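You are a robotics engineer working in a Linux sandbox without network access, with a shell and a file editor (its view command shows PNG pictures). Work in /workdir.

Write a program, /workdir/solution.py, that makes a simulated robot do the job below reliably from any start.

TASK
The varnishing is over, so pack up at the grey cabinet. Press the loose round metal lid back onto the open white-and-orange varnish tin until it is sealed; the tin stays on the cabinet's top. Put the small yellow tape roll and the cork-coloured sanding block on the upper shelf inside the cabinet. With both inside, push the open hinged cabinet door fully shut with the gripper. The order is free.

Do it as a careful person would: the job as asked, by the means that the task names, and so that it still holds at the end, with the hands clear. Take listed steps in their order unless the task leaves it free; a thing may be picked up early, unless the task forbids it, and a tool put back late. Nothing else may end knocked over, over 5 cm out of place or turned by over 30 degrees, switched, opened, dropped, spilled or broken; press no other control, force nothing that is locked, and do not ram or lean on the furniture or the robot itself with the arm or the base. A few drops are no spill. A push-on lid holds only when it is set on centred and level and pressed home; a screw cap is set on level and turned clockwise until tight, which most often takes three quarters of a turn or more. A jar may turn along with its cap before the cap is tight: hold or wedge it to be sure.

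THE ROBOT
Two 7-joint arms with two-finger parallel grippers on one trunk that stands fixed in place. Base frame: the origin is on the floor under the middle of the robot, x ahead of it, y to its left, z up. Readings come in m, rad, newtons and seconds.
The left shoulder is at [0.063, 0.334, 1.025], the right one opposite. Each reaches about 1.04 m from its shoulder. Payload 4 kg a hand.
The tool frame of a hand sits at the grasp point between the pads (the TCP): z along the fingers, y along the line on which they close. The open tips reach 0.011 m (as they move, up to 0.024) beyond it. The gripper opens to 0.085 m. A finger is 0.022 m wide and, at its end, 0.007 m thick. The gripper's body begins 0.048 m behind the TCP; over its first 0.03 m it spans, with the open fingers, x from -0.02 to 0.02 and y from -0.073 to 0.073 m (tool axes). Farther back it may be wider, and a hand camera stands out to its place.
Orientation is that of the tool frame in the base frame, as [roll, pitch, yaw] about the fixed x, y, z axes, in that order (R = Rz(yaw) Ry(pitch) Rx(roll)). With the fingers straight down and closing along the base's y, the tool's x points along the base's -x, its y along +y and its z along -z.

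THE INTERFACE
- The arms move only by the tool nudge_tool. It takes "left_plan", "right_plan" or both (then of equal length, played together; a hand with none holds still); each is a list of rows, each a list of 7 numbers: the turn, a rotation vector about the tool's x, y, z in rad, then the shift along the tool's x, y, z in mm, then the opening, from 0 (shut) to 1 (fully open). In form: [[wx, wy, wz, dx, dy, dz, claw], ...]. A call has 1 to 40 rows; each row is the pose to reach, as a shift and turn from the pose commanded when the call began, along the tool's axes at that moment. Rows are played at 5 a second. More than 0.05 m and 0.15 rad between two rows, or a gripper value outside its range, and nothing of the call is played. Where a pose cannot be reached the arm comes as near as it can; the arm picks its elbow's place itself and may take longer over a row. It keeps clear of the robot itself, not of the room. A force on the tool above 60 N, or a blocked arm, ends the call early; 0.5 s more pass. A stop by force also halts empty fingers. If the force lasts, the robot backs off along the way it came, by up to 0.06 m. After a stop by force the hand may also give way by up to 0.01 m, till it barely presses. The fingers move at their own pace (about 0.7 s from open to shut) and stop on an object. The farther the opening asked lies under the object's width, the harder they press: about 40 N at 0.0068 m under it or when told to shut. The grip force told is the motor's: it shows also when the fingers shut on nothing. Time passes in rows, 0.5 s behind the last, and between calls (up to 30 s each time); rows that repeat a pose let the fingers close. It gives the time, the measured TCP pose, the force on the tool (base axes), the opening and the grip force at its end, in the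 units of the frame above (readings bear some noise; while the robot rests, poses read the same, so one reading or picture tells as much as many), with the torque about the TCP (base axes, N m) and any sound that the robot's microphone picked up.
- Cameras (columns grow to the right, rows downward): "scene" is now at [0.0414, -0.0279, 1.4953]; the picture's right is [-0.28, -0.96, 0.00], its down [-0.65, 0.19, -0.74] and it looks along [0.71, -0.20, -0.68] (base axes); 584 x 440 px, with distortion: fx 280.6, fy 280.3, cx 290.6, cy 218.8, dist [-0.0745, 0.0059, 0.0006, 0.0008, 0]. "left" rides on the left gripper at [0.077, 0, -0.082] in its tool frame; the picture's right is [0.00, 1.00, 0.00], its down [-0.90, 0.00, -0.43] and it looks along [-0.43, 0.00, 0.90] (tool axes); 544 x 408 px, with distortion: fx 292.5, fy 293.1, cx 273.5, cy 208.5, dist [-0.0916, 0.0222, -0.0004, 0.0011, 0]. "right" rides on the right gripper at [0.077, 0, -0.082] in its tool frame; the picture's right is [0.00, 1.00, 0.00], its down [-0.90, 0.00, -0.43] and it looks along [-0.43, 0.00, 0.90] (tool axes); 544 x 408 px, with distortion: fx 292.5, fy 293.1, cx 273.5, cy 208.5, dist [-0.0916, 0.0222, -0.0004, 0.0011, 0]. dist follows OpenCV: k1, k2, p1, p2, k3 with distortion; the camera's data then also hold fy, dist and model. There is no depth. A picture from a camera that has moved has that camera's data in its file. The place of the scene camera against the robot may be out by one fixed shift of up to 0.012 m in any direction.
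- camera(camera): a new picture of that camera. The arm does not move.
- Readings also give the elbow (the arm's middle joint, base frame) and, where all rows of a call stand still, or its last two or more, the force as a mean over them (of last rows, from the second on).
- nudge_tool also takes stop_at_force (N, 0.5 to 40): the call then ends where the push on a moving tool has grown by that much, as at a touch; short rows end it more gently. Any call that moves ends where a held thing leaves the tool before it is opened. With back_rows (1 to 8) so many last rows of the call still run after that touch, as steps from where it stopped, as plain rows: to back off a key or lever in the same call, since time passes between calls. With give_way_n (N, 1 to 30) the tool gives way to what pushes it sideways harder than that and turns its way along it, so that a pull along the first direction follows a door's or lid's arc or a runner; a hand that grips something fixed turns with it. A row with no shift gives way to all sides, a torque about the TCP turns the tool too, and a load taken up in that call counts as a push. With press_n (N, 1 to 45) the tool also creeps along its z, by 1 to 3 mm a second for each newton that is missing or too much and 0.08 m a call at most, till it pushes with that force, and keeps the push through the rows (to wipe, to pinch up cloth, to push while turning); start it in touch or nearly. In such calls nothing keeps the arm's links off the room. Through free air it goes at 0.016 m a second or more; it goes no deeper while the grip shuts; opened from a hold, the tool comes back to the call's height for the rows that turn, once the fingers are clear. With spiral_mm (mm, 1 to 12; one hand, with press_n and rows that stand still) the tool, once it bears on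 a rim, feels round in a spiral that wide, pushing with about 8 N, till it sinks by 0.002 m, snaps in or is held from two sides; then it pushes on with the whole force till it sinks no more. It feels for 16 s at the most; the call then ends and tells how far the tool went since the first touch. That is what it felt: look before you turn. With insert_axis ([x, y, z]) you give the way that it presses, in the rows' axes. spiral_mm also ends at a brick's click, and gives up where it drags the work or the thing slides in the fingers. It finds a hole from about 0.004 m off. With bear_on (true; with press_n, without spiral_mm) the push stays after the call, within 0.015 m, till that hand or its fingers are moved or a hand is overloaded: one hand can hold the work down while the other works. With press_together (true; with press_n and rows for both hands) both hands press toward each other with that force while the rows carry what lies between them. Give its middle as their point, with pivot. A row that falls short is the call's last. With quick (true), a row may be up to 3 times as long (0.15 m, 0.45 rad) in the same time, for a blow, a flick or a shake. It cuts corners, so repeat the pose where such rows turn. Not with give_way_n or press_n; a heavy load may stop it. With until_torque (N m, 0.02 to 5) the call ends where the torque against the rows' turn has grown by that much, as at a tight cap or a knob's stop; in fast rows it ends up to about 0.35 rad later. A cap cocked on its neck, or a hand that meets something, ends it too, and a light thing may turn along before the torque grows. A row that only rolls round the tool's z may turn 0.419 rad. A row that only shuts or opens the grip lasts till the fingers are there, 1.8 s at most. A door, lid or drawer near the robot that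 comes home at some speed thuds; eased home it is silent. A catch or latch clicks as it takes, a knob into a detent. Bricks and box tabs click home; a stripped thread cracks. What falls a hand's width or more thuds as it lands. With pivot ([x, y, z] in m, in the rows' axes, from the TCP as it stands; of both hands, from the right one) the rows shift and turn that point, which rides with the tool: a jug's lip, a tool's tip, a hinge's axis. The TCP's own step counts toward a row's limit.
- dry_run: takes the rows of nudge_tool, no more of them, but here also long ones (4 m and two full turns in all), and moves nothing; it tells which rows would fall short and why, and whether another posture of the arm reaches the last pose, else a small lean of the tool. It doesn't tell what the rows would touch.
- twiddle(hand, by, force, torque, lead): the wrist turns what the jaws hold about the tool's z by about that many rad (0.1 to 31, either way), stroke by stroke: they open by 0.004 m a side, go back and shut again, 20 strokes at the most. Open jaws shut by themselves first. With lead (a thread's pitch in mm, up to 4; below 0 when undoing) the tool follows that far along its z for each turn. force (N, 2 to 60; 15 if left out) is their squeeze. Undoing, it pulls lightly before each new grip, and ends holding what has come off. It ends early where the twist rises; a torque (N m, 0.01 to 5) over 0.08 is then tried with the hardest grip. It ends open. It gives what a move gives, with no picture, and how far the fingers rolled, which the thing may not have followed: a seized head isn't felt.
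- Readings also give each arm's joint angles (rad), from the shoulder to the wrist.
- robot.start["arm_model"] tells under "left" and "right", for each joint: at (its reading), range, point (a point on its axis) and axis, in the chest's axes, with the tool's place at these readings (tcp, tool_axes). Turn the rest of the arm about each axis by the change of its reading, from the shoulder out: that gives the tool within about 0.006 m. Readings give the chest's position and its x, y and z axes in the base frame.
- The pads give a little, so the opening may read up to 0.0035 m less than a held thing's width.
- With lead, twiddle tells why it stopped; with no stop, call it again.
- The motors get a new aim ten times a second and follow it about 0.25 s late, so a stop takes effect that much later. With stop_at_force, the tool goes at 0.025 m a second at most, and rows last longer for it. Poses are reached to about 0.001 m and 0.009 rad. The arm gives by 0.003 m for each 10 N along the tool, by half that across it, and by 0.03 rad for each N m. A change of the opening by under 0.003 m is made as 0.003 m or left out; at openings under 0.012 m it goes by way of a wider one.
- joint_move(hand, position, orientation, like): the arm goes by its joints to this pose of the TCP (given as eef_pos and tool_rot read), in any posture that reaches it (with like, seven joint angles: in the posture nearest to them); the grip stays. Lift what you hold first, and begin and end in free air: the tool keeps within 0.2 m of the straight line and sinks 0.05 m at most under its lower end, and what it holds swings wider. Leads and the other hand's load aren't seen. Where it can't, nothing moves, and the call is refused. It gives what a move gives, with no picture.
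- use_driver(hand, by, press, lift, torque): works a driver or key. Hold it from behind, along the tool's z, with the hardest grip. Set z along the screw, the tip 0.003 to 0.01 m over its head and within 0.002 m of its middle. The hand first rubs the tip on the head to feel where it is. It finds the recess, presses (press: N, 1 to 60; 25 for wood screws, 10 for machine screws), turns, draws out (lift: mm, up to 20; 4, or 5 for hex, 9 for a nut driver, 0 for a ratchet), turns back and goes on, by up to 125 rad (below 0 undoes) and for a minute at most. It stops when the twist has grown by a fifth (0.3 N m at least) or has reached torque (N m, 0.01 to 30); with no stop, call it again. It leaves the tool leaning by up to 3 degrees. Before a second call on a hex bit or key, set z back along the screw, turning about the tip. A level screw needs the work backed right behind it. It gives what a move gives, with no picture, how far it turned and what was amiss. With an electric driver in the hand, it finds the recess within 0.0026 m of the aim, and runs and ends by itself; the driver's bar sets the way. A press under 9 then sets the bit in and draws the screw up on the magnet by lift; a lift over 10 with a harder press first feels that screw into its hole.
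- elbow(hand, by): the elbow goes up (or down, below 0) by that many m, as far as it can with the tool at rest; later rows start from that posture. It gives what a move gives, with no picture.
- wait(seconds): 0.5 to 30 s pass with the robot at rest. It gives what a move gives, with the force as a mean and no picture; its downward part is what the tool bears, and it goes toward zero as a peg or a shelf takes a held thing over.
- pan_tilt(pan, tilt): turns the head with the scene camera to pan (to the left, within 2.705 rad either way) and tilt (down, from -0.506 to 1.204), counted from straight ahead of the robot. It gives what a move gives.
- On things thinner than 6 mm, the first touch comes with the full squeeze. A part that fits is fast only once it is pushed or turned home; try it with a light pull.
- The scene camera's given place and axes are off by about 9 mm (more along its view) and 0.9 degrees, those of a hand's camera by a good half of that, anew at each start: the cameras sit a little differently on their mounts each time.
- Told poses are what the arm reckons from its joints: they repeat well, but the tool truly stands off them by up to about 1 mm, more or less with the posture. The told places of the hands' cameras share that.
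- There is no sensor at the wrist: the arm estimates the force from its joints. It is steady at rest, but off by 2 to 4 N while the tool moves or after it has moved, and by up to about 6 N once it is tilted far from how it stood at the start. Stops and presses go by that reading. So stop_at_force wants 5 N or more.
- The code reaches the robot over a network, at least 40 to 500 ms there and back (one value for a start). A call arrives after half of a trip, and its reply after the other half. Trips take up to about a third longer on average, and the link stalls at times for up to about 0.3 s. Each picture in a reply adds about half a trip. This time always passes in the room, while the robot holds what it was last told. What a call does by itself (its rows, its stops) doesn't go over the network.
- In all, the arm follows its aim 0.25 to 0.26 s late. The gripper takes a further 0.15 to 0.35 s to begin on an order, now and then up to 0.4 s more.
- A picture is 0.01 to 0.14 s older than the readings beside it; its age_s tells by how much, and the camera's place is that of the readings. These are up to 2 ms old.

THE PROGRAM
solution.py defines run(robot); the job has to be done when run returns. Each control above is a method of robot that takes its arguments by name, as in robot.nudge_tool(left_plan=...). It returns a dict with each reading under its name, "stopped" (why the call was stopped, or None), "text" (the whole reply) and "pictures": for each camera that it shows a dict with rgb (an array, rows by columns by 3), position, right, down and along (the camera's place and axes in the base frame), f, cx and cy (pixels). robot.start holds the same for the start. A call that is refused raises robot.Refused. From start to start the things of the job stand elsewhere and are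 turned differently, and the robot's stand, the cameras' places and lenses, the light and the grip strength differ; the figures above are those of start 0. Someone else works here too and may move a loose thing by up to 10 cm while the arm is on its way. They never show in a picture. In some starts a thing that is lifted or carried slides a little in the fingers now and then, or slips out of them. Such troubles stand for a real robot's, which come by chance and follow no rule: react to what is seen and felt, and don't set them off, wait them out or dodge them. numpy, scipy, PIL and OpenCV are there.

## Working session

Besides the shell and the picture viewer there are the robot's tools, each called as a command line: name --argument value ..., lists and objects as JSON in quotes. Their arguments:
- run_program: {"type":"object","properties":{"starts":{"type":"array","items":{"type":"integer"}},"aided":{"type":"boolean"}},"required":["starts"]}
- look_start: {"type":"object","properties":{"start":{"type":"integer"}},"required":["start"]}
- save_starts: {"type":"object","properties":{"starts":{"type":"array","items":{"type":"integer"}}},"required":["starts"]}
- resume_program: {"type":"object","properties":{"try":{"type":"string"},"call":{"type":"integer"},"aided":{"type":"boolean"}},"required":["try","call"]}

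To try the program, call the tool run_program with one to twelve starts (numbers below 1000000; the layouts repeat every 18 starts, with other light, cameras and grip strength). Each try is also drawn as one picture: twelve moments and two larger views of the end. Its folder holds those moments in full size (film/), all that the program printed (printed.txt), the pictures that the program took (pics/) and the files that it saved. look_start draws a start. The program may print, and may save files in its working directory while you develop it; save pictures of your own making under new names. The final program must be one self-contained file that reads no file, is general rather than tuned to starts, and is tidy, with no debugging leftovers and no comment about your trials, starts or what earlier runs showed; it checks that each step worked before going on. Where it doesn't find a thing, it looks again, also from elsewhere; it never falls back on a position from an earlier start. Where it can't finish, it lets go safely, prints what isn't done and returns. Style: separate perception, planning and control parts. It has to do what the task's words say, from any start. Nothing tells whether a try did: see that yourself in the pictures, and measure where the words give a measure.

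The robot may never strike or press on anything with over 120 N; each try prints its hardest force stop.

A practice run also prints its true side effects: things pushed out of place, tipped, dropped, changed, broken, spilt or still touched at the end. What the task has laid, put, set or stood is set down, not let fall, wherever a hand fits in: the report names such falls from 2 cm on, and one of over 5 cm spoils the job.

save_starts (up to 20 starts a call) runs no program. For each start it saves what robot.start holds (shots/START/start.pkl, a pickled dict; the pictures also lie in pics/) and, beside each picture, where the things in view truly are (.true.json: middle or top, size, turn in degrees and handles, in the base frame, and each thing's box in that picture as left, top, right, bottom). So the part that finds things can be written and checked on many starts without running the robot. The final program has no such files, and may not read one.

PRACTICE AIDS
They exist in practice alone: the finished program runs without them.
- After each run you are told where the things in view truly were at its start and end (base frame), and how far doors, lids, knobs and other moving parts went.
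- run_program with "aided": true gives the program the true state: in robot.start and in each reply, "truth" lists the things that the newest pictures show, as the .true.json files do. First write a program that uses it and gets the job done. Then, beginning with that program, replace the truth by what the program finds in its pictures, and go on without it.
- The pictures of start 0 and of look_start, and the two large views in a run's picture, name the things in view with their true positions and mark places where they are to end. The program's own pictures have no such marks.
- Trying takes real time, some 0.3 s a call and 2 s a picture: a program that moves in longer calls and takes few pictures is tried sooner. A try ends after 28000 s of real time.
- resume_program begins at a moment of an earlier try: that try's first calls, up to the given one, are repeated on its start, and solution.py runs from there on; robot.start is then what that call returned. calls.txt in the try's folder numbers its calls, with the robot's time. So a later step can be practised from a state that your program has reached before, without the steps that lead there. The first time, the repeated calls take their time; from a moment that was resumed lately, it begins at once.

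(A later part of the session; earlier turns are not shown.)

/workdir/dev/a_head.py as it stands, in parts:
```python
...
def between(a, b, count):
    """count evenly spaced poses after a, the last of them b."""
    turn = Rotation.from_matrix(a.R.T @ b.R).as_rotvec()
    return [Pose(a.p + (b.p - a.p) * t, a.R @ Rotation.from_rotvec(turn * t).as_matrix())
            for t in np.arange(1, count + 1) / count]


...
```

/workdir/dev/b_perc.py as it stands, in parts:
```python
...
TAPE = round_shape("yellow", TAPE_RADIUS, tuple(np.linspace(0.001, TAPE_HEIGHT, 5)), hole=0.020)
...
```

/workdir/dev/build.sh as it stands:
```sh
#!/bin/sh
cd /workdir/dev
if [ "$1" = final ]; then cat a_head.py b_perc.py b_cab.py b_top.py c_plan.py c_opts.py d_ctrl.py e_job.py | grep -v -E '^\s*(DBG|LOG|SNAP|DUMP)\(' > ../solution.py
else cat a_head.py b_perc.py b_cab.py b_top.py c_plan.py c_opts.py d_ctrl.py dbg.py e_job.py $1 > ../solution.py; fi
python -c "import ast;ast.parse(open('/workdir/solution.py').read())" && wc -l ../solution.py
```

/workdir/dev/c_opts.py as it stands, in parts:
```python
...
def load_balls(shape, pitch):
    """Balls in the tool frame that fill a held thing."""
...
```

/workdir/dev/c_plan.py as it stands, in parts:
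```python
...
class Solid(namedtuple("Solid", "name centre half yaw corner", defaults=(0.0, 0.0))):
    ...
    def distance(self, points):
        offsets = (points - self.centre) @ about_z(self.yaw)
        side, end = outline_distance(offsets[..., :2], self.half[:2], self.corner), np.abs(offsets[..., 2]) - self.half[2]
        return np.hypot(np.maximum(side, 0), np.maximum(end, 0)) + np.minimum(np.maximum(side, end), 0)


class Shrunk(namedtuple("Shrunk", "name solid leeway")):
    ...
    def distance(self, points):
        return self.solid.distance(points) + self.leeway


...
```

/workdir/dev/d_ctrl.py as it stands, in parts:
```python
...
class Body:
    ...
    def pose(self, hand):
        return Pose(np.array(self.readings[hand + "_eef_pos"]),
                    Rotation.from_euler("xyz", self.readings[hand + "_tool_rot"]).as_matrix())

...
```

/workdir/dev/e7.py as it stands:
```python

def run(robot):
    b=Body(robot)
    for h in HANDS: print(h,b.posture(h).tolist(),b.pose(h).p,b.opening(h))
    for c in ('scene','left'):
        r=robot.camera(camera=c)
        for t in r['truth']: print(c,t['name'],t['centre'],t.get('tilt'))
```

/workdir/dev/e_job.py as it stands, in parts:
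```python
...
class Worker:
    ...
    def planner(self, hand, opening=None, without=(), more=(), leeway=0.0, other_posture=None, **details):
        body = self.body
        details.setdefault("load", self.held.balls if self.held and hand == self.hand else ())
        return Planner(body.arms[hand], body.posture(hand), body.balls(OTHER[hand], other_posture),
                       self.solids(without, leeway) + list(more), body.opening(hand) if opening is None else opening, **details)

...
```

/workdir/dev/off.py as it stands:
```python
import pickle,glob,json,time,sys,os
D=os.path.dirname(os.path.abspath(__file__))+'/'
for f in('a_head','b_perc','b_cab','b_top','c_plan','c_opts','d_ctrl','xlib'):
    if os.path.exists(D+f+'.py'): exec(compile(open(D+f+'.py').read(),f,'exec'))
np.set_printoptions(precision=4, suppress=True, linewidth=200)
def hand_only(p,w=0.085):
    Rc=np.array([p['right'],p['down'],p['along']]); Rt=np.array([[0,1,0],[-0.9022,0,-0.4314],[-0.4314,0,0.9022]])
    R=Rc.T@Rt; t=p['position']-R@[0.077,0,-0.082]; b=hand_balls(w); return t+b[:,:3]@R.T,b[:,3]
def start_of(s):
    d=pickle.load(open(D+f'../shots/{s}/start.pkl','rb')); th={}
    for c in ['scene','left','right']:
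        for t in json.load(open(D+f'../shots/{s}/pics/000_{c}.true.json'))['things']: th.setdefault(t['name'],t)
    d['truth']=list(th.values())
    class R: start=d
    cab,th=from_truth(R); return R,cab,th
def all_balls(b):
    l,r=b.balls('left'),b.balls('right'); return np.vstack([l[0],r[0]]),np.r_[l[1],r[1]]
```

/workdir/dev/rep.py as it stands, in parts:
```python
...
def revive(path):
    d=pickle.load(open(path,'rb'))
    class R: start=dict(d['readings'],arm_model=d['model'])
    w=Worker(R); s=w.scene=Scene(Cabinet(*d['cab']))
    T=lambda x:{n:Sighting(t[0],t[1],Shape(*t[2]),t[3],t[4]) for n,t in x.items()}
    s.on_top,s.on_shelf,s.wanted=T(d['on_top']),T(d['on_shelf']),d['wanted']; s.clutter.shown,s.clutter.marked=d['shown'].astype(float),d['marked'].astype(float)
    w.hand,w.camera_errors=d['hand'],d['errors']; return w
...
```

resume_program --try "015_start47" --call 53 --aided true

```text
start 47: the program ran to its end; ended at 163 s after 2 calls; force stops 0; side effects: insulating tape d54 tipped; insulating tape d54 is still touched; picture: runs/018_start47/film.png
truly, at the start (base frame, m): wood varnish tin middle [0.817, -0.021, 0.958], turned 43.0 degrees; insulating tape middle [0.779, 0.113, 0.909], turned -14.0 degrees; sanding block middle [0.412, 0.371, 0.915], turned 154.0 degrees; right grey cabinet door middle [0.739, -0.28, 0.47], turned to 100.0 degrees (shut 0.0, open 105.0); lid middle [0.588, 0.204, 0.902], turned -45.0 degrees; dustpan middle [0.687, 0.472, 0.932], turned -45.0 degrees
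truly, at the end (base frame, m): wood varnish tin middle [0.802, -0.054, 0.958], turned 49.0 degrees; insulating tape middle [0.604, -0.011, 0.573], turned -63.0 degrees; sanding block middle [0.412, 0.371, 0.915], turned 154.0 degrees; right grey cabinet door middle [0.739, -0.28, 0.47], turned to 100.0 degrees (shut 0.0, open 105.0); safety goggles middle [0.627, 0.26, 0.519], turned -45.0 degrees; left grey cabinet door middle [0.482, 0.234, 0.47], turned to 0.0 degrees (shut 0.0, open 105.0); lid middle [0.588, 0.204, 0.902], turned -45.0 degrees
truly, parts that move: right grey cabinet door turns from 0 (shut) to 105 (open) degrees: 100 at the start, 100 to 100 on the way, 100 at the end; left grey cabinet door turns from 0 (shut) to 105 (open) degrees: 0 at the start, 0 to 0 on the way, 0 at the end
right [-0.485, -0.305, 0.463, 1.513, 0.143, 1.901, -0.073] [ 0.1202 -0.5201  1.2201] 0.0852
left [0.972, 1.44, 0.176, 1.183, 0.925, 0.667, -2.26] [ 0.5966 -0.016   0.571 ] 0.06
scene wood varnish tin [0.802, -0.054, 0.958] 0
scene insulating tape [0.604, -0.011, 0.573] 93
scene sanding block [0.412, 0.371, 0.915] 0
scene right grey cabinet door [0.739, -0.28, 0.47] None
scene safety goggles [0.627, 0.26, 0.519] 1
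scene left grey cabinet door [0.482, 0.234, 0.47] None
scene lid [0.588, 0.204, 0.902] 0
left wood varnish tin [0.802, -0.054, 0.958] 0
left insulating tape [0.604, -0.011, 0.573] 93
left sanding block [0.412, 0.371, 0.915] 0
left right grey cabinet door [0.739, -0.28, 0.47] None
left safety goggles [0.627, 0.26, 0.519] 1
left left grey cabinet door [0.482, 0.234, 0.47] None
left lid [0.588, 0.204, 0.902] 0
```

```bash
cd /workdir/dev && cat > t24.py <<'EOF'
from rep import *
w=revive('../runs/015_start47/dump1.pkl'); w.scene.on_top.pop('tape'); w.hand='left'
print(w.scene.on_top['tin'])
Q=np.array([[0.386, 0.997, -0.15, 0.607, 0.679, 1.094, -0.963],[0.661, 0.923, -0.154, 0.473, 0.599, 1.288, -1.173],[0.972, 1.44, 0.176, 1.183, 0.925, 0.667, -2.26]])
pl=w.planner('left',0.0615,load=load_balls(TAPE,np.radians(50))); a=pl.arm
for k in (0,1):
    print('leg',k)
    P0,P1=a.pose(Q[k]),a.pose(Q[k+1]); L=between(P0,P1,12)
    for i,q in enumerate(np.linspace(Q[k],Q[k+1],13)[1:]):
        out=[]
        for po in (a.pose(q),L[i]):
            m=po.p+pl.in_hand[:,:3]@po.R.T
            g={s.name:(s.distance(m)-pl.in_hand[:,3]) for s in pl.solids if s.name in('tin','top','door','clutter')}
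            out.append((np.round(po.p,3),{n:(round(1000*v.min()),int(v.argmin())) for n,v in g.items() if v.min()<0.04}))
        print(*out[0],'| straight',*out[1])
EOF
python t24.py
```

```text
Sighting(place=array([ 0.8189, -0.0213,  0.9   ]), yaw=np.float64(2.110640286496714), shape=Shape(colour='orange', half=array([0.0435, 0.0435]), corner=0.0435, heights=(0.113,), hole=0.0), score=np.float64(0.8472444725036621), doubt=np.float64(0.0019301444382778803))
leg 0
[0.846 0.104 1.015] {'clutter': (-5, 1), 'tin': (14, 15)} | straight [0.843 0.105 1.015] {'clutter': (-5, 1), 'tin': (14, 15)}
[0.839 0.087 1.023] {'clutter': (9, 1), 'tin': (8, 15)} | straight [0.834 0.089 1.022] {'clutter': (10, 1), 'tin': (8, 15)}
[0.831 0.07  1.03 ] {'clutter': (27, 1), 'tin': (2, 13)} | straight [0.825 0.073 1.029] {'clutter': (29, 1), 'tin': (2, 13)}
[0.823 0.053 1.037] {'tin': (-6, 5)} | straight [0.816 0.057 1.036] {'tin': (-4, 6)}
[0.814 0.037 1.044] {'tin': (-1, 4)} | straight [0.807 0.041 1.043] {'tin': (-1, 7)}
[0.805 0.021 1.051] {'tin': (5, 3)} | straight [0.797 0.025 1.05 ] {'tin': (4, 0)}
[0.796 0.005 1.058] {'tin': (10, 2)} | straight [0.788 0.009 1.057] {'tin': (10, 1)}
[ 0.786 -0.011  1.064] {'tin': (17, 2)} | straight [ 0.779 -0.007  1.064] {'tin': (16, 2)}
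[ 0.776 -0.026  1.071] {'tin': (23, 2)} | straight [ 0.77  -0.023  1.071] {'tin': (23, 2)}
[ 0.765 -0.041  1.078] {'tin': (30, 2)} | straight [ 0.761 -0.039  1.078] {'tin': (29, 2)}
[ 0.754 -0.056  1.085] {'tin': (36, 1)} | straight [ 0.752 -0.054  1.085] {'tin': (36, 1)}
[ 0.742 -0.07   1.092] {} | straight [ 0.742 -0.07   1.092] {}
leg 1
[ 0.743 -0.08   1.044] {'tin': (8, 0)} | straight [ 0.73  -0.066  1.048] {'tin': (12, 0)}
[ 0.741 -0.087  0.997] {'tin': (13, 0)} | straight [ 0.718 -0.061  1.005] {'tin': (17, 0)}
[ 0.736 -0.092  0.95 ] {'top': (27, 1), 'clutter': (38, 7), 'tin': (19, 0)} | straight [ 0.706 -0.057  0.961] {'top': (36, 1), 'clutter': (23, 8), 'tin': (26, 0)}
[ 0.728 -0.095  0.903] {'top': (14, 0), 'clutter': (35, 14), 'tin': (25, 24)} | straight [ 0.694 -0.053  0.918] {'top': (9, 0), 'clutter': (11, 10), 'tin': (37, 0)}
[ 0.718 -0.095  0.856] {'top': (38, 0), 'tin': (35, 24)} | straight [ 0.682 -0.048  0.875] {'top': (21, 0)}
[ 0.706 -0.093  0.811] {'top': (36, 24)} | straight [ 0.669 -0.044  0.831] {'clutter': (24, 24)}
[ 0.692 -0.088  0.767] {'top': (36, 24)} | straight [ 0.657 -0.039  0.788] {'top': (24, 24), 'clutter': (24, 24)}
[ 0.676 -0.08   0.724] {} | straight [ 0.645 -0.035  0.745] {'top': (32, 24)}
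[ 0.658 -0.069  0.682] {} | straight [ 0.633 -0.03   0.701] {}
[ 0.639 -0.055  0.643] {} | straight [ 0.621 -0.026  0.658] {}
[ 0.618 -0.038  0.606] {} | straight [ 0.609 -0.021  0.615] {}
[ 0.597 -0.017  0.571] {} | straight [ 0.597 -0.017  0.571] {}
```

```bash
cd /workdir/dev && sed -i "s/('scene','left')/('scene','right')/" e7.py && ./build.sh e7.py
```

```text
1949 ../solution.py
```

resume_program --try "015_start43" --call 61 --aided true

```text
start 43: the program crashed; ended at 196 s after 1 calls; force stops 0; side effects: sanding block is still touched; picture: runs/019_start43/film.png
truly, at the start (base frame, m): wood varnish tin middle [0.655, 0.098, 0.958], turned 43.0 degrees; insulating tape middle [0.735, 0.339, 0.909], turned 50.0 degrees; top grey cabinet shelf top [0.626, 0.272, 0.482], turned -45.0 degrees; sanding block middle [0.402, 0.296, 0.915], turned 31.0 degrees; right grey cabinet door middle [0.598, -0.28, 0.47], turned to 100.0 degrees (shut 0.0, open 105.0); lid middle [0.463, 0.187, 0.902], turned -45.0 degrees
truly, at the end (base frame, m): wood varnish tin middle [0.655, 0.098, 0.958], turned 43.0 degrees; insulating tape middle [0.61, 0.117, 0.491], turned 69.0 degrees; sanding block middle [0.402, 0.296, 0.98], turned 31.0 degrees; right grey cabinet door middle [0.598, -0.28, 0.47], turned to 100.0 degrees (shut 0.0, open 105.0); lid middle [0.463, 0.187, 0.902], turned -45.0 degrees; dustpan middle [0.562, 0.456, 0.932], turned -45.0 degrees
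truly, parts that move: right grey cabinet door turns from 0 (shut) to 105 (open) degrees: 100 at the start, 100 to 100 on the way, 100 at the end; left grey cabinet door turns from 0 (shut) to 105 (open) degrees: 0 at the start, 0 to 0 on the way, 0 at the end
right [1.018, 0.698, -0.456, 1.265, 1.012, 0.922, -1.286] [0.3994 0.2941 1.0128] 0.0619
left [0.302, -0.62, 0.714, 1.868, -2.745, -1.752, 1.44] [0.1202 0.52   1.1197] 0.0853
scene wood varnish tin [0.655, 0.098, 0.958] 0
scene insulating tape [0.61, 0.117, 0.491] 0
Traceback (most recent call last):
  File "solution.py", line 1949, in run
    for t in r['truth']: print(c,t['name'],t['centre'],t.get('tilt'))
                                           ~^^^^^^^^^^
KeyError: 'centre'
```

resume_program --try "015_start43" --call 62 --aided true

```text
start 43: the program ran to its end; ended at 204 s after 2 calls; force stops 0; side effects: sanding block is still touched; picture: runs/020_start43/film.png
truly, at the start (base frame, m): wood varnish tin middle [0.655, 0.098, 0.958], turned 43.0 degrees; insulating tape middle [0.735, 0.339, 0.909], turned 50.0 degrees; top grey cabinet shelf top [0.626, 0.272, 0.482], turned -45.0 degrees; sanding block middle [0.402, 0.296, 0.915], turned 31.0 degrees; right grey cabinet door middle [0.598, -0.28, 0.47], turned to 100.0 degrees (shut 0.0, open 105.0); lid middle [0.463, 0.187, 0.902], turned -45.0 degrees
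truly, at the end (base frame, m): wood varnish tin middle [0.655, 0.098, 0.958], turned 43.0 degrees; insulating tape middle [0.61, 0.117, 0.491], turned 69.0 degrees; sanding block middle [0.527, -0.031, 0.936], turned 25.0 degrees; right grey cabinet door middle [0.598, -0.28, 0.47], turned to 100.0 degrees (shut 0.0, open 105.0); lid middle [0.463, 0.187, 0.902], turned -45.0 degrees; ear defenders middle [0.824, 0.18, 0.941], turned 35.0 degrees
truly, parts that move: right grey cabinet door turns from 0 (shut) to 105 (open) degrees: 100 at the start, 100 to 100 on the way, 100 at the end
right [0.773, 0.391, -0.056, 1.857, 0.904, 0.581, -0.984] [ 0.5236 -0.0225  0.9708] 0.0615
left [0.302, -0.62, 0.714, 1.868, -2.745, -1.752, 1.44] [0.1203 0.5199 1.1197] 0.0853
scene wood varnish tin [0.655, 0.098, 0.958] 0
scene insulating tape [0.61, 0.117, 0.491] 0
scene sanding block [0.528, -0.031, 0.936] 16
scene right grey cabinet door [0.598, -0.28, 0.47] None
scene lid [0.463, 0.187, 0.902] 0
scene ear defenders [0.824, 0.18, 0.941] 0
right wood varnish tin [0.655, 0.098, 0.958] 0
right insulating tape [0.61, 0.117, 0.491] 0
right sanding block [0.527, -0.031, 0.936] 16
right right grey cabinet door [0.598, -0.28, 0.47] None
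right lid [0.463, 0.187, 0.902] 0
right ear defenders [0.824, 0.18, 0.941] 0
```

```bash
cd /workdir/runs && cat > ../dev/sum.sh <<'EOF'
#!/bin/sh
# per-run digest: sum.sh PREFIX
for d in /workdir/runs/$1*; do echo "## $(basename $d)"; grep -E '^(study [a-z]|=====|leeway|grasp|shelf|before|lid on|door|END|REFUSED|touch|calibration|held|<run_path>)|feel<set_down|heard|stopped' $d/log.txt | sed -E 's/np.float(64|32)//g;s/array//g;s/ tin\(.*//;s/ (lid|tape|block)\(.*//;s/<run_path>.//;s/  +/ /g;s/(\.[0-9]{4})[0-9]+/\1/g;s/[()]//g' | cut -c1-${2:-130}; done
EOF
chmod +x ../dev/sum.sh; for s in 36 37 38 39 40 41 42 43 44 45 46 47; do echo "## $s"; grep -E 'feel<set_down' 015_start$s/log.txt | sed -E 's/.*feel<set_down<([a-z_]*).* err (\[[^]]*\]).* w ([0-9. ]*).*/\1 \2 \3/' | tr '\n' ';'; echo; done; ../dev/sum.sh 015_start3[689] | grep -E '^(##|study|=====|Trouble|NoWay|NotFound|leeway|grasp)'
```

```text
## 36
put_on_shelf [1.3 0.1 2.5] 0.0609 34.8 ;put_on_shelf [1.  0.6 2.2] 0.0621 34.6 ;carry [0.2 0.2 1.9] 0.0036 30.5 ;
## 37
put_on_shelf [0.6 0.  1.9] 0.0612 19.5 ;put_on_shelf [1.1 0.1 1.7] 0.062 19.6 ;carry [-0.4  0.1  0.9] 0.0035 15.9 ;
## 38
put_on_shelf [1.  1.  1.9] 0.0603 42.9 ;put_on_shelf [ 0.2 -0.5  5.6] 0.0621 43.0 ;carry [-0.   0.2  0.5] 0.0036 39.3 ;
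## 39
put_on_shelf [ 1.  -0.6  2.1] 0.0622 25.8 ;put_on_shelf [0.7 0.5 1. ] 0.0622 25.7 ;carry [0.2 0.  0.5] 0.0037 21.5 ;
## 40
put_on_shelf [ 0.6 -0.2  2.4] 0.0616 20.5 ;put_on_shelf [1.5 0.1 2. ] 0.062 20.2 ;carry [ 0.4 -0.3  0.7] 0.0036 16.6 ;
## 41
put_on_shelf [0.3 0.2 2. ] 0.0621 42.0 ;put_on_top [ 0.6 -0.4  2.3] 0.0621 42.8 ;put_on_shelf [ 0.4 -0.7  2.3] 0.0621 42.4 ;carry [-0.3  0.1  1.3] 0.0035 38.5 ;
## 42
put_on_shelf [ 1.4 -0.   3.2] 0.0601 36.4 ;put_on_shelf [ 1.1 -0.2 17.7] 0.062 43.7 ;put_on_shelf [ 2.2 -2.4 14.8] 0.062 43.6 ;carry [-0.3  0.4  0.5] 0.0037 39.4 ;
## 43
put_on_shelf [-0.  -0.4  2.5] 0.0611 22.8 ;carry [-0.1 -0.2  1.3] 0.0036 21.2 ;
## 44
put_on_shelf [0.5 1.1 1.7] 0.0604 31.4 ;put_on_top [ 0.2 -0.3  1.9] 0.0619 31.7 ;put_on_shelf [ 0.5 -0.2  2.5] 0.0619 31.9 ;carry [-0.3 -0.   1.4] 0.0036 27.2 ;
## 45
put_on_shelf [ 0.9 -0.5  1.8] 0.0615 43.5 ;put_on_shelf [ 0.4 -0.3  2. ] 0.062 43.9 ;carry [ 0.4 -0.5  0.5] 0.0035 39.2 ;
## 46
put_on_top [ 0.4 -0.6  2.1] 0.0612 24.6 ;put_on_shelf [ 1.6 -0.2  2.8] 0.0607 24.9 ;put_on_top [-1.3  1.5  2.9] 0.0621 25.8 ;put_on_top [0.4 0.  2.7] 0.0621 25.2 ;put_on_shelf [1.3 0.4 2.9] 0.0621 25.7 ;carry [-0.1  0.   0.5] 0.0037 21.4 ;
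## 47
put_on_shelf [ 3.7 -1.5 15.5] 0.06 21.1 ;put_on_shelf [ 3.7 -2.4 15.4] 0.06 20.9 ;carry [-0.   0.1  0.9] 0.0036 17.6 ;
## 015_start36cut: invalid byte/character position ‘_start38’
Try 'cut --help' for more information.
```

```bash
cd /workdir/dev && wc -l *.py build.sh | head -60 && cat build.sh && cat a_head.py c_plan.py
```

```text
   149 a_head.py
   127 b_cab.py
   207 b_perc.py
   155 b_top.py
    50 base0.py
   223 c_opts.py
   290 c_plan.py
   141 d_ctrl.py
    30 dbg.py
    17 e1.py
    32 e2.py
    50 e3.py
    16 e4.py
    20 e5.py
    19 e6.py
     7 e7.py
   620 e_job.py
   558 e_job_013.py
     4 ed.py
    28 geo.py
    34 kin0.py
     9 mont.py
    17 off.py
    19 rep.py
    16 t1.py
    19 t10.py
    37 t11.py
    12 t12.py
    15 t13.py
    25 t14.py
    37 t15.py
    29 t16.py
    11 t17.py
    15 t18.py
    32 t19.py
    10 t2.py
    22 t20.py
    10 t21.py
    23 t22.py
    21 t23.py
    15 t24.py
    32 t3.py
    33 t4.py
     9 t5.py
     9 t6.py
    11 t7.py
    19 t8.py
    29 t9.py
    35 xlib.py
     5 build.sh
  3353 total
#!/bin/sh
cd /workdir/dev
if [ "$1" = final ]; then cat a_head.py b_perc.py b_cab.py b_top.py c_plan.py c_opts.py d_ctrl.py e_job.py | grep -v -E '^\s*(DBG|LOG|SNAP|DUMP)\(' > ../solution.py
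else cat a_head.py b_perc.py b_cab.py b_top.py c_plan.py c_opts.py d_ctrl.py dbg.py e_job.py $1 > ../solution.py; fi
python -c "import ast;ast.parse(open('/workdir/solution.py').read())" && wc -l ../solution.py
"""Pack up at the grey cabinet: seal the varnish tin, shelve the tape and the sanding block, shut the door.

The file has five parts: the known shapes, perception, planning, control, and the job itself.
Lengths are in metres, angles in radians, forces in newtons, and places in the robot's base frame.
The cabinet's own frame has its origin on the floor under the middle of its front, with u running
into the cabinet and v to the left.
"""
from collections import namedtuple
from contextlib import suppress

import cv2
import numpy as np
from scipy.ndimage import binary_dilation, distance_transform_edt, map_coordinates
from scipy.optimize import least_squares
from scipy.sparse.csgraph import dijkstra
from scipy.spatial.transform import Rotation

# ======================================================================================
# Known shapes and plain geometry
# ======================================================================================

TOP_Z = 0.900               # the cabinet's top
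TOP_THICKNESS = 0.022
HALF_WIDTH = 0.374
DEPTH = 0.450
SHELF_Z = 0.482             # the upper shelf
SHELF_FRONT = 0.031
FLOOR_Z = 0.070             # the cabinet's floor
HINGE_V = -0.349
DOOR_WIDTH = 0.347
DOOR_THICKNESS = 0.018
DOOR_TOP = 0.875
SIDE_WALL_V = -0.500

TIN_RADIUS, TIN_HEIGHT = 0.053, 0.117
LID_RADIUS, LID_HEIGHT, DOT_RADIUS = 0.0525, 0.0035, 0.0163
TAPE_RADIUS, TAPE_HEIGHT = 0.031, 0.019
BLOCK_SIZE = np.array([0.110, 0.062, 0.030])
RIM_Z = TOP_Z + TIN_HEIGHT

FULL_OPENING = 0.085
FINGER_WIDTH = 0.022
FINGER_THICKNESS = 0.007

PLATFORM_MIDDLE, PLATFORM_HALF, PLATFORM_Z = np.array([0.035, 0.0]), np.array([0.13, 0.45]), 0.745

UP = np.array([0.0, 0.0, 1.0])
HANDS = ("right", "left")
OTHER = {"right": "left", "left": "right"}

Pose = namedtuple("Pose", "p R")


class Trouble(Exception):
    """A step did not work out."""


class NoWay(Trouble):
    """The arm cannot get there without meeting something."""


class NotFound(Trouble):
    """A thing does not show in the pictures."""


class Slipped(Trouble):
    """What the hand held has left it."""


def unit(vector):
    vector = np.asarray(vector, float)
    return vector / np.linalg.norm(vector)


def level(heading):
    """The level unit vector with that heading."""
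    return np.array([np.cos(heading), np.sin(heading), 0.0])


def heading_of(vector):
    return float(np.arctan2(vector[1], vector[0]))


def wrap(angle):
    return (angle + np.pi) % (2 * np.pi) - np.pi


def about_z(angle):
    return np.column_stack([level(angle), level(angle + np.pi / 2), UP])


def at_height(point, z):
    return np.array([point[0], point[1], z])


def flat_distance(a, b):
    return float(np.hypot(a[0] - b[0], a[1] - b[1]))


def shifted(pose, shift):
    return Pose(pose.p + shift, pose.R)


def angle_between(a, b):
    return float(Rotation.from_matrix(a.T @ b).magnitude())


def hand_axes(heading, pitch, roll=0.0):
    """Tool axes with the fingers along heading and pitch below level; at roll 0 the camera is on top."""
    z = level(heading) * np.cos(pitch) - UP * np.sin(pitch)
    x = level(heading) * np.sin(pitch) + UP * np.cos(pitch)
    return np.column_stack([x, np.cross(z, x), z]) @ about_z(roll)


def tip_reach(opening):
    """How far the finger tips stand beyond the TCP at that opening."""
    return float(np.sqrt(0.0575 ** 2 - (opening / 2 - 0.0056) ** 2)) - 0.0332


def between(a, b, count):
    """count evenly spaced poses after a, the last of them b."""
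    turn = Rotation.from_matrix(a.R.T @ b.R).as_rotvec()
    return [Pose(a.p + (b.p - a.p) * t, a.R @ Rotation.from_rotvec(turn * t).as_matrix())
            for t in np.arange(1, count + 1) / count]


def steps_needed(a, b, step, turn):
    return max(1, int(np.ceil(max(np.linalg.norm(b.p - a.p) / step, angle_between(a.R, b.R) / turn))))


class Cabinet:
    """Where the cabinet stands, and how far its right door is open."""

    def __init__(self, x, y, yaw, door):
        self.origin, self.yaw, self.door = np.array([x, y, 0.0]), yaw, door
        self.axes = about_z(yaw)
        self.inward, self.leftward = self.axes[:, 0], self.axes[:, 1]

    def place(self, uvz):
        return self.origin + np.asarray(uvz, float) @ self.axes.T

    def local(self, points):
        return (np.asarray(points, float) - self.origin) @ self.axes

    def on_door(self, along, out, z, angle=None):
        """The point so far along the door from its hinge and so far out from its outer face."""
        angle = self.door if angle is None else angle
        return self.place(np.array([0.0, HINGE_V, z]) + about_z(angle) @ [-out, along, 0.0])


# ======================================================================================
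# Planning
# ======================================================================================

Option = namedtuple("Option", "cost poses note", defaults=(None,))
Plan = namedtuple("Plan", "cost poses note first last")

ARM_MARGIN = 0.015          # the least room for the links; the hand may come closer
ROUTE_MARGIN = 0.020        # the least room for any part on the way between two jobs


class Solid(namedtuple("Solid", "name centre half yaw corner", defaults=(0.0, 0.0))):
    """An upright box with rounded upright edges."""

    def distance(self, points):
        offsets = (points - self.centre) @ about_z(self.yaw)
        side, end = outline_distance(offsets[..., :2], self.half[:2], self.corner), np.abs(offsets[..., 2]) - self.half[2]
        return np.hypot(np.maximum(side, 0), np.maximum(end, 0)) + np.minimum(np.maximum(side, end), 0)


class Shrunk(namedtuple("Shrunk", "name solid leeway")):
    """A solid whose extent is in doubt, taken as smaller by the leeway."""

    def distance(self, points):
        return self.solid.distance(points) + self.leeway


def slab(name, low, high):
    low, high = np.array(low, float), np.array(high, float)
    return Solid(name, (low + high) / 2, (high - low) / 2)


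def drum(name, middle, radius, low, high):
    return Solid(name, at_height(middle, (low + high) / 2), np.array([radius, radius, (high - low) / 2]), 0.0, radius)


TRUNK = [slab("trunk", (-0.10, -0.45, 0.66), (0.165, 0.45, 0.745)),
         slab("trunk", (-0.12, -0.12, 0.0), (0.12, 0.12, 0.70)),
         drum("trunk", (-0.04, 0.0), 0.045, 0.70, 1.50),
         drum("trunk", (-0.03, 0.0), 0.115, 1.41, 1.66)]


def furniture(cabinet):
    """The cabinet without its right door, the walls of its corner, the wall shelf and the bench beside it."""
    inner = -HINGE_V
    parts = [slab("top", (0, -HALF_WIDTH, TOP_Z - TOP_THICKNESS), (DEPTH, HALF_WIDTH, TOP_Z)),
             slab("left half", (0, 0, 0), (DEPTH, HALF_WIDTH, TOP_Z - TOP_THICKNESS)),
             slab("left half", (DOOR_THICKNESS, -0.02, 0), (DEPTH, 0, SHELF_Z + 0.06)),
             slab("left handle", (-0.04, 0.02, 0.48), (0, 0.06, 0.64)),
             slab("side", (0, -HALF_WIDTH, 0), (DEPTH, -inner, TOP_Z - TOP_THICKNESS)),
             slab("shelf", (SHELF_FRONT, -inner, 0), (DEPTH, 0, SHELF_Z)),
             slab("wall", (DEPTH + 0.005, -1.5, 0), (2.0, 2.5, 3)),
             slab("wall", (-2.5, -2.0, 0), (2.0, SIDE_WALL_V, 3)),
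             slab("wall shelf", (0.20, -0.6, 1.53), (0.5, 0.6, 1.9)),
             slab("wall shelf", (0.30, -0.6, 1.39), (0.5, 0.6, 1.6)),
             slab("bench", (-1.5, 0.86, 0), (0.3, 2.0, 1.0)),
             slab("bench", (-1.5, 0.98, 0), (0.3, 2.0, 1.25))]
    return [Solid(s.name, cabinet.place(s.centre), s.half, cabinet.yaw) for s in parts]


def door_solids(cabinet, angle):
    """The right door and its handle, at that angle."""
    yaw = cabinet.yaw + angle
    return [Solid("door", cabinet.on_door(DOOR_WIDTH / 2, -DOOR_THICKNESS / 2, DOOR_TOP / 2, angle),
                  np.array([DOOR_THICKNESS, DOOR_WIDTH, DOOR_TOP]) / 2, yaw),
            Solid("handle", cabinet.on_door(DOOR_WIDTH - 0.04, 0.02, 0.56, angle), np.array([0.02, 0.02, 0.08]), yaw)]


def thing_solid(name, thing):
    """The room that a thing takes, with what is in doubt about its place."""
    shape, doubt = BODIES.get(name, thing.shape), min(thing.doubt, 0.03)
    height = shape.heights[-1]
    return Solid(name, thing.place + UP * height / 2, np.r_[shape.half + doubt, height / 2], thing.yaw, shape.corner + doubt)


def hand_balls(opening):
    """Balls (x, y, z, radius in the tool frame) that fill the hand; the first FINGER_BALLS are the fingers."""
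    y, tip = opening / 2, tip_reach(opening)
    finger = [(-0.007, y + 0.0035, tip - 0.004, 0.0045), (0.007, y + 0.0035, tip - 0.004, 0.0045),
              (0, y + 0.005, tip - 0.020, 0.012), (0, y + 0.012, tip - 0.046, 0.019)]
    knuckle = [(0, 0.025 + y / 2, -0.055, 0.021), (0, 0.052, -0.075, 0.019), (0.058, 0.028, -0.150, 0.026)]
    middle = [(0, 0, -0.098, 0.042), (0, 0, -0.135, 0.046), (0.080, 0, -0.090, 0.026), (0.058, 0, -0.150, 0.026),
              (0, 0, -0.175, 0.048), (0, 0, -0.215, 0.048)]
    both = lambda balls: [(x, side * y, z, r) for x, y, z, r in balls for side in (-1, 1)]
    return np.array(both(finger) + both(knuckle) + middle)


FINGER_BALLS = 8
# Balls along the links: from joint, to joint, share of the way, radius.
LINK_BALLS = [(1, 3, t, 0.058) for t in (0.0, 0.15, 0.3, 0.45, 0.6, 0.75, 0.88)] + [(3, 5, 0.0, 0.064)] + \
             [(3, 5, t, 0.052) for t in (0.2, 0.4, 0.6, 0.8)] + [(5, 6, 0.0, 0.056), (5, 6, 0.3, 0.052)]
UPPER_ARM_BALLS, WRIST_BALLS = 6, 3


class Arm:
    """One arm's kinematics, for many postures at once."""

    def __init__(self, model, chest):
        self.at = np.array(model["at"])
        self.low, self.high = np.array(model["range"]).T
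        self.point = np.array(model["point"]) + chest
        self.axis = np.array([unit(axis) for axis in model["axis"]])
        self.tcp = np.array(model["tcp"]) + chest
        self.tool = Rotation.from_matrix(np.array(model["tool_axes"]).T).as_matrix()
        self.shoulder = self.point[1]

    def forward(self, q):
        """The joints' points and axes, the TCP and the tool's axes for each posture."""
        q = np.atleast_2d(q)
        turn, shift = np.tile(np.eye(3), (len(q), 1, 1)), np.zeros((len(q), 3))
        points, axes = np.empty((2, len(q), 7, 3))
        for j in range(7):
            points[:, j], axes[:, j] = turn @ self.point[j] + shift, turn @ self.axis[j]
            turn = turn @ Rotation.from_rotvec(np.outer(q[:, j] - self.at[j], self.axis[j])).as_matrix()
            shift = points[:, j] - turn @ self.point[j]
        return points, axes, turn @ self.tcp + shift, turn @ self.tool

    def pose(self, q):
        _, _, tcp, tool = self.forward(q)
        return Pose(tcp[0], tool[0])

    def converge(self, q, p, R, rounds):
        """Lead each posture to its pose by the least joint motion; also tell which ones got there."""
        q = np.array(np.atleast_2d(q), float)
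        for done in range(rounds + 1):
            points, axes, tcp, tool = self.forward(q)
            miss = np.hstack([p - tcp, 0.3 * Rotation.from_matrix(R @ tool.transpose(0, 2, 1)).as_rotvec()])
            if done == rounds:
                return q, np.linalg.norm(miss, axis=1) < 1e-3
            back = np.concatenate([np.cross(axes, tcp[:, None] - points), 0.3 * axes], axis=2)
            step = (back @ np.linalg.solve(back.transpose(0, 2, 1) @ back + 1e-4 * np.eye(6), miss[..., None]))[..., 0]
            step *= np.minimum(1, 0.6 / (np.abs(step).max(axis=1, keepdims=True) + 1e-9))
            q = np.clip(q + step, self.low, self.high)

    def balls(self, q, in_hand):
        """Middles and radii of the balls that fill the links, then of those given in the tool frame."""
        points, _, tcp, tool = self.forward(q)
        links = np.stack([points[:, a] + (points[:, b] - points[:, a]) * t for a, b, t, _ in LINK_BALLS], axis=1)
        hand = tcp[:, None] + in_hand[:, :3] @ tool.transpose(0, 2, 1)
        return np.concatenate([links, hand], axis=1), np.r_[[ball[3] for ball in LINK_BALLS], in_hand[:, 3]]


class Planner:
    """Finds postures and routes for one arm among solids and beside the other arm.

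    touch names the solids that the fingers and the load may meet; load holds balls in the tool frame.
    """

    def __init__(self, arm, posture, other_balls, solids, opening, touch=(), load=()):
        self.arm, self.posture, self.other = arm, np.array(posture), other_balls
        self.solids, self.touch = solids, touch
        self.in_hand = np.vstack([np.reshape(load, (-1, 4)), hand_balls(opening)])
        self.touching = len(load) + FINGER_BALLS
        self.random = np.random.default_rng(0)

    def hand_room(self, middles):
        """The least distance from the hand's balls to the solids."""
        room = np.full(middles.shape[:-2], np.inf)
        for solid in self.solids:
            first = self.touching if solid.name in self.touch else 0
            gap = solid.distance(middles[..., first:, :]) - self.in_hand[first:, 3]
            room = np.minimum(room, gap.min(axis=-1))
        return room

    def room(self, q):
        """For each posture: the room for the hand, and the room for the links and toward the robot itself."""
        middles, radii = self.arm.balls(q, self.in_hand)
        count = len(LINK_BALLS)
        gaps = [solid.distance(middles[:, 1:count]) - radii[1:count] for solid in self.solids]
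        column = drum("column", self.arm.shoulder, 0.06, 0.70, self.arm.shoulder[2])
        far = count - WRIST_BALLS
        gaps += [solid.distance(middles) - radii for solid in TRUNK]
        gaps.append(column.distance(middles[:, far:]) - radii[far:])
        gaps.append(ball_gaps(middles[:, far:], radii[far:], middles[:, :UPPER_ARM_BALLS], radii[:UPPER_ARM_BALLS]))
        gaps.append(ball_gaps(middles, radii, *self.other) - 0.01)
        return self.hand_room(middles[:, count:]), np.min([gap.min(axis=1) for gap in gaps], axis=0)

    def plans(self, options, margin=0.004, near=None, seeds=24, most=40):
        """Plans for the options, best first. An option is a chain of poses that the tool follows in straight lines."""
        if not options:
            return []
        near = self.posture if near is None else near
        legs = range(len(options[0].poses) - 1)
        counts = [max(steps_needed(o.poses[k], o.poses[k + 1], 0.02, 0.1) for o in options) for k in legs]
        chains = [[o.poses[0]] + [pose for k in legs for pose in between(o.poses[k], o.poses[k + 1], counts[k])]
                  for o in options]
        p = np.array([[pose.p for pose in chain] for chain in chains])
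        R = np.array([[pose.R for pose in chain] for chain in chains])
        hand_room = self.hand_room(p[:, :, None] + self.in_hand[:, :3] @ R.transpose(0, 1, 3, 2)).min(axis=1)
        stretch = np.linalg.norm(p - 0.31 * R[..., 2] - self.arm.shoulder, axis=2)
        cost = np.array([o.cost for o in options]) + 60 * np.maximum(0, margin + 0.012 - hand_room)
        usable = np.flatnonzero((hand_room >= margin) & (stretch.max(axis=1) < 0.732) & (stretch.min(axis=1) > 0.24))
        usable = usable[np.argsort(cost[usable])]
        for first in range(0, len(usable), most):
            which = np.repeat(usable[first:first + most], seeds)
            q = self.random.uniform(self.arm.low, self.arm.high, (len(which), 7))
            q[::seeds] = near
            q, reached = self.arm.converge(q, p[which, 0], R[which, 0], 25)
            found = self.follow(q[reached], which[reached], p, R)
            plans = [Plan(cost[k] + strain + 0.35 * np.abs(a - near).max() + 0.08 * np.abs(a - near).sum(),
                          options[k].poses, options[k].note, a, b) for k, a, b, strain in found]
            if plans:
                return sorted(plans, key=lambda plan: plan.cost)
        return []

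    def follow(self, q, which, p, R):
        """Run the postures along their chains; return (chain, first posture, last posture, strain) for the good ones."""
        first, strain = q, np.zeros(len(q))
        for k in range(p.shape[1]):
            if not len(q):
                return []
            moved, good = self.arm.converge(q, p[which, k], R[which, k], 3)
            leap = np.abs(moved - q).max(axis=1)
            to_limit = np.minimum(moved - self.arm.low, self.arm.high - moved).min(axis=1)
            link_room = self.room(moved)[1]
            good &= (leap < 0.3) & (to_limit > 0.05) & (link_room > ARM_MARGIN)
            strain = np.max([strain, 25 * (0.05 - link_room), 4 * (0.3 - to_limit), 5 * (leap - 0.12),
                             2 * (0.5 - moved[:, 3]), 1.5 * (0.3 - np.abs(moved[:, 5]))], axis=0)
            q, first, which, strain = moved[good], first[good], which[good], strain[good]
        return list(zip(which, first, q, strain))

    def route(self, goal):
        """Postures to go through, each in a straight line of the joints, up to the goal; None if none are found."""
        ends = np.array([self.posture, goal])
        ends_room = np.minimum(*self.room(ends))

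        def clear(q):
            # Close to either end, the room need not be more than it is there.
            away = np.abs(q[:, None] - ends).max(axis=2)
            needed = np.minimum(ROUTE_MARGIN, (ends_room - 0.003 + 0.03 * away).min(axis=1))
            return np.minimum(*self.room(q)) >= needed

        def edge_clear(a, b):
            return clear(np.linspace(a, b, int(np.abs(b - a).max() / 0.025) + 2)).all()

        def improved(path, shift, shake):
            nodes = np.vstack([ends, path[1:-1], self.detours(path, shift, shake)])
            order = lazy_shortest_path(np.hstack([nodes, 3 * self.arm.forward(nodes)[2]]), lambda a, b: edge_clear(nodes[a], nodes[b]))
            return None if order is None else nodes[order]

        if edge_clear(*ends):
            return [goal]
        for shift, shake in ((0.10, 0.1), (0.18, 0.3), (0.10, 0.6), (0.10, 1.0)):
            path = improved(ends, shift, shake)
            if path is not None:
                shorter = improved(path, 0.05, 0.15) if len(path) > 3 else None
                return list((path if shorter is None else shorter)[1:])
        return None

    def detours(self, path, shift, shake, count=500):
        """Free postures round a path, with the joints shaken and the tool shifted by about so much."""
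        along = self.random.uniform(-0.1, len(path) - 0.9, count)
        q = np.column_stack([np.interp(along, np.arange(len(path)), joint) for joint in path.T])
        q += self.random.normal(size=q.shape) * shake * self.random.uniform(0.3, 1.2, (count, 1))
        _, _, tcp, tool = self.arm.forward(q)
        q = self.arm.converge(q, tcp + self.random.normal(size=tcp.shape) * shift, tool, 2)[0]
        q = q[((q > self.arm.low + 0.1) & (q < self.arm.high - 0.1)).all(axis=1)]
        return q[np.minimum(*self.room(q)) > ROUTE_MARGIN + 0.01][:140]


def ball_gaps(middles, radii, other_middles, other_radii):
    """For each of the first balls, the gap to the nearest of the others."""
    squares = (middles ** 2).sum(-1)[..., None] + (other_middles ** 2).sum(-1)[..., None, :] \
        - 2 * middles @ np.swapaxes(other_middles, -1, -2)
    return (np.sqrt(np.maximum(squares, 0)) - other_radii).min(axis=-1) - radii


def lazy_shortest_path(nodes, edge_clear, checks=250):
    """The shortest path from node 0 to node 1, testing only edges that a shortest path would use."""
    weights = np.linalg.norm(nodes[:, None] - nodes, axis=2) ** 1.15 + 0.25
    passed = set()
    while checks > 0:
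        lengths, before = dijkstra(weights, indices=0, return_predecessors=True)
        if not np.isfinite(lengths[1]):
            return None
        path = [1]
        while path[0]:
            path.insert(0, before[path[0]])
        for a, b in zip(path, path[1:]):
            if (a, b) not in passed:
                checks -= 1
                if not edge_clear(a, b):
                    weights[a, b] = weights[b, a] = np.inf
                    break
                passed.add((a, b))
        else:
            return path
    return None
```

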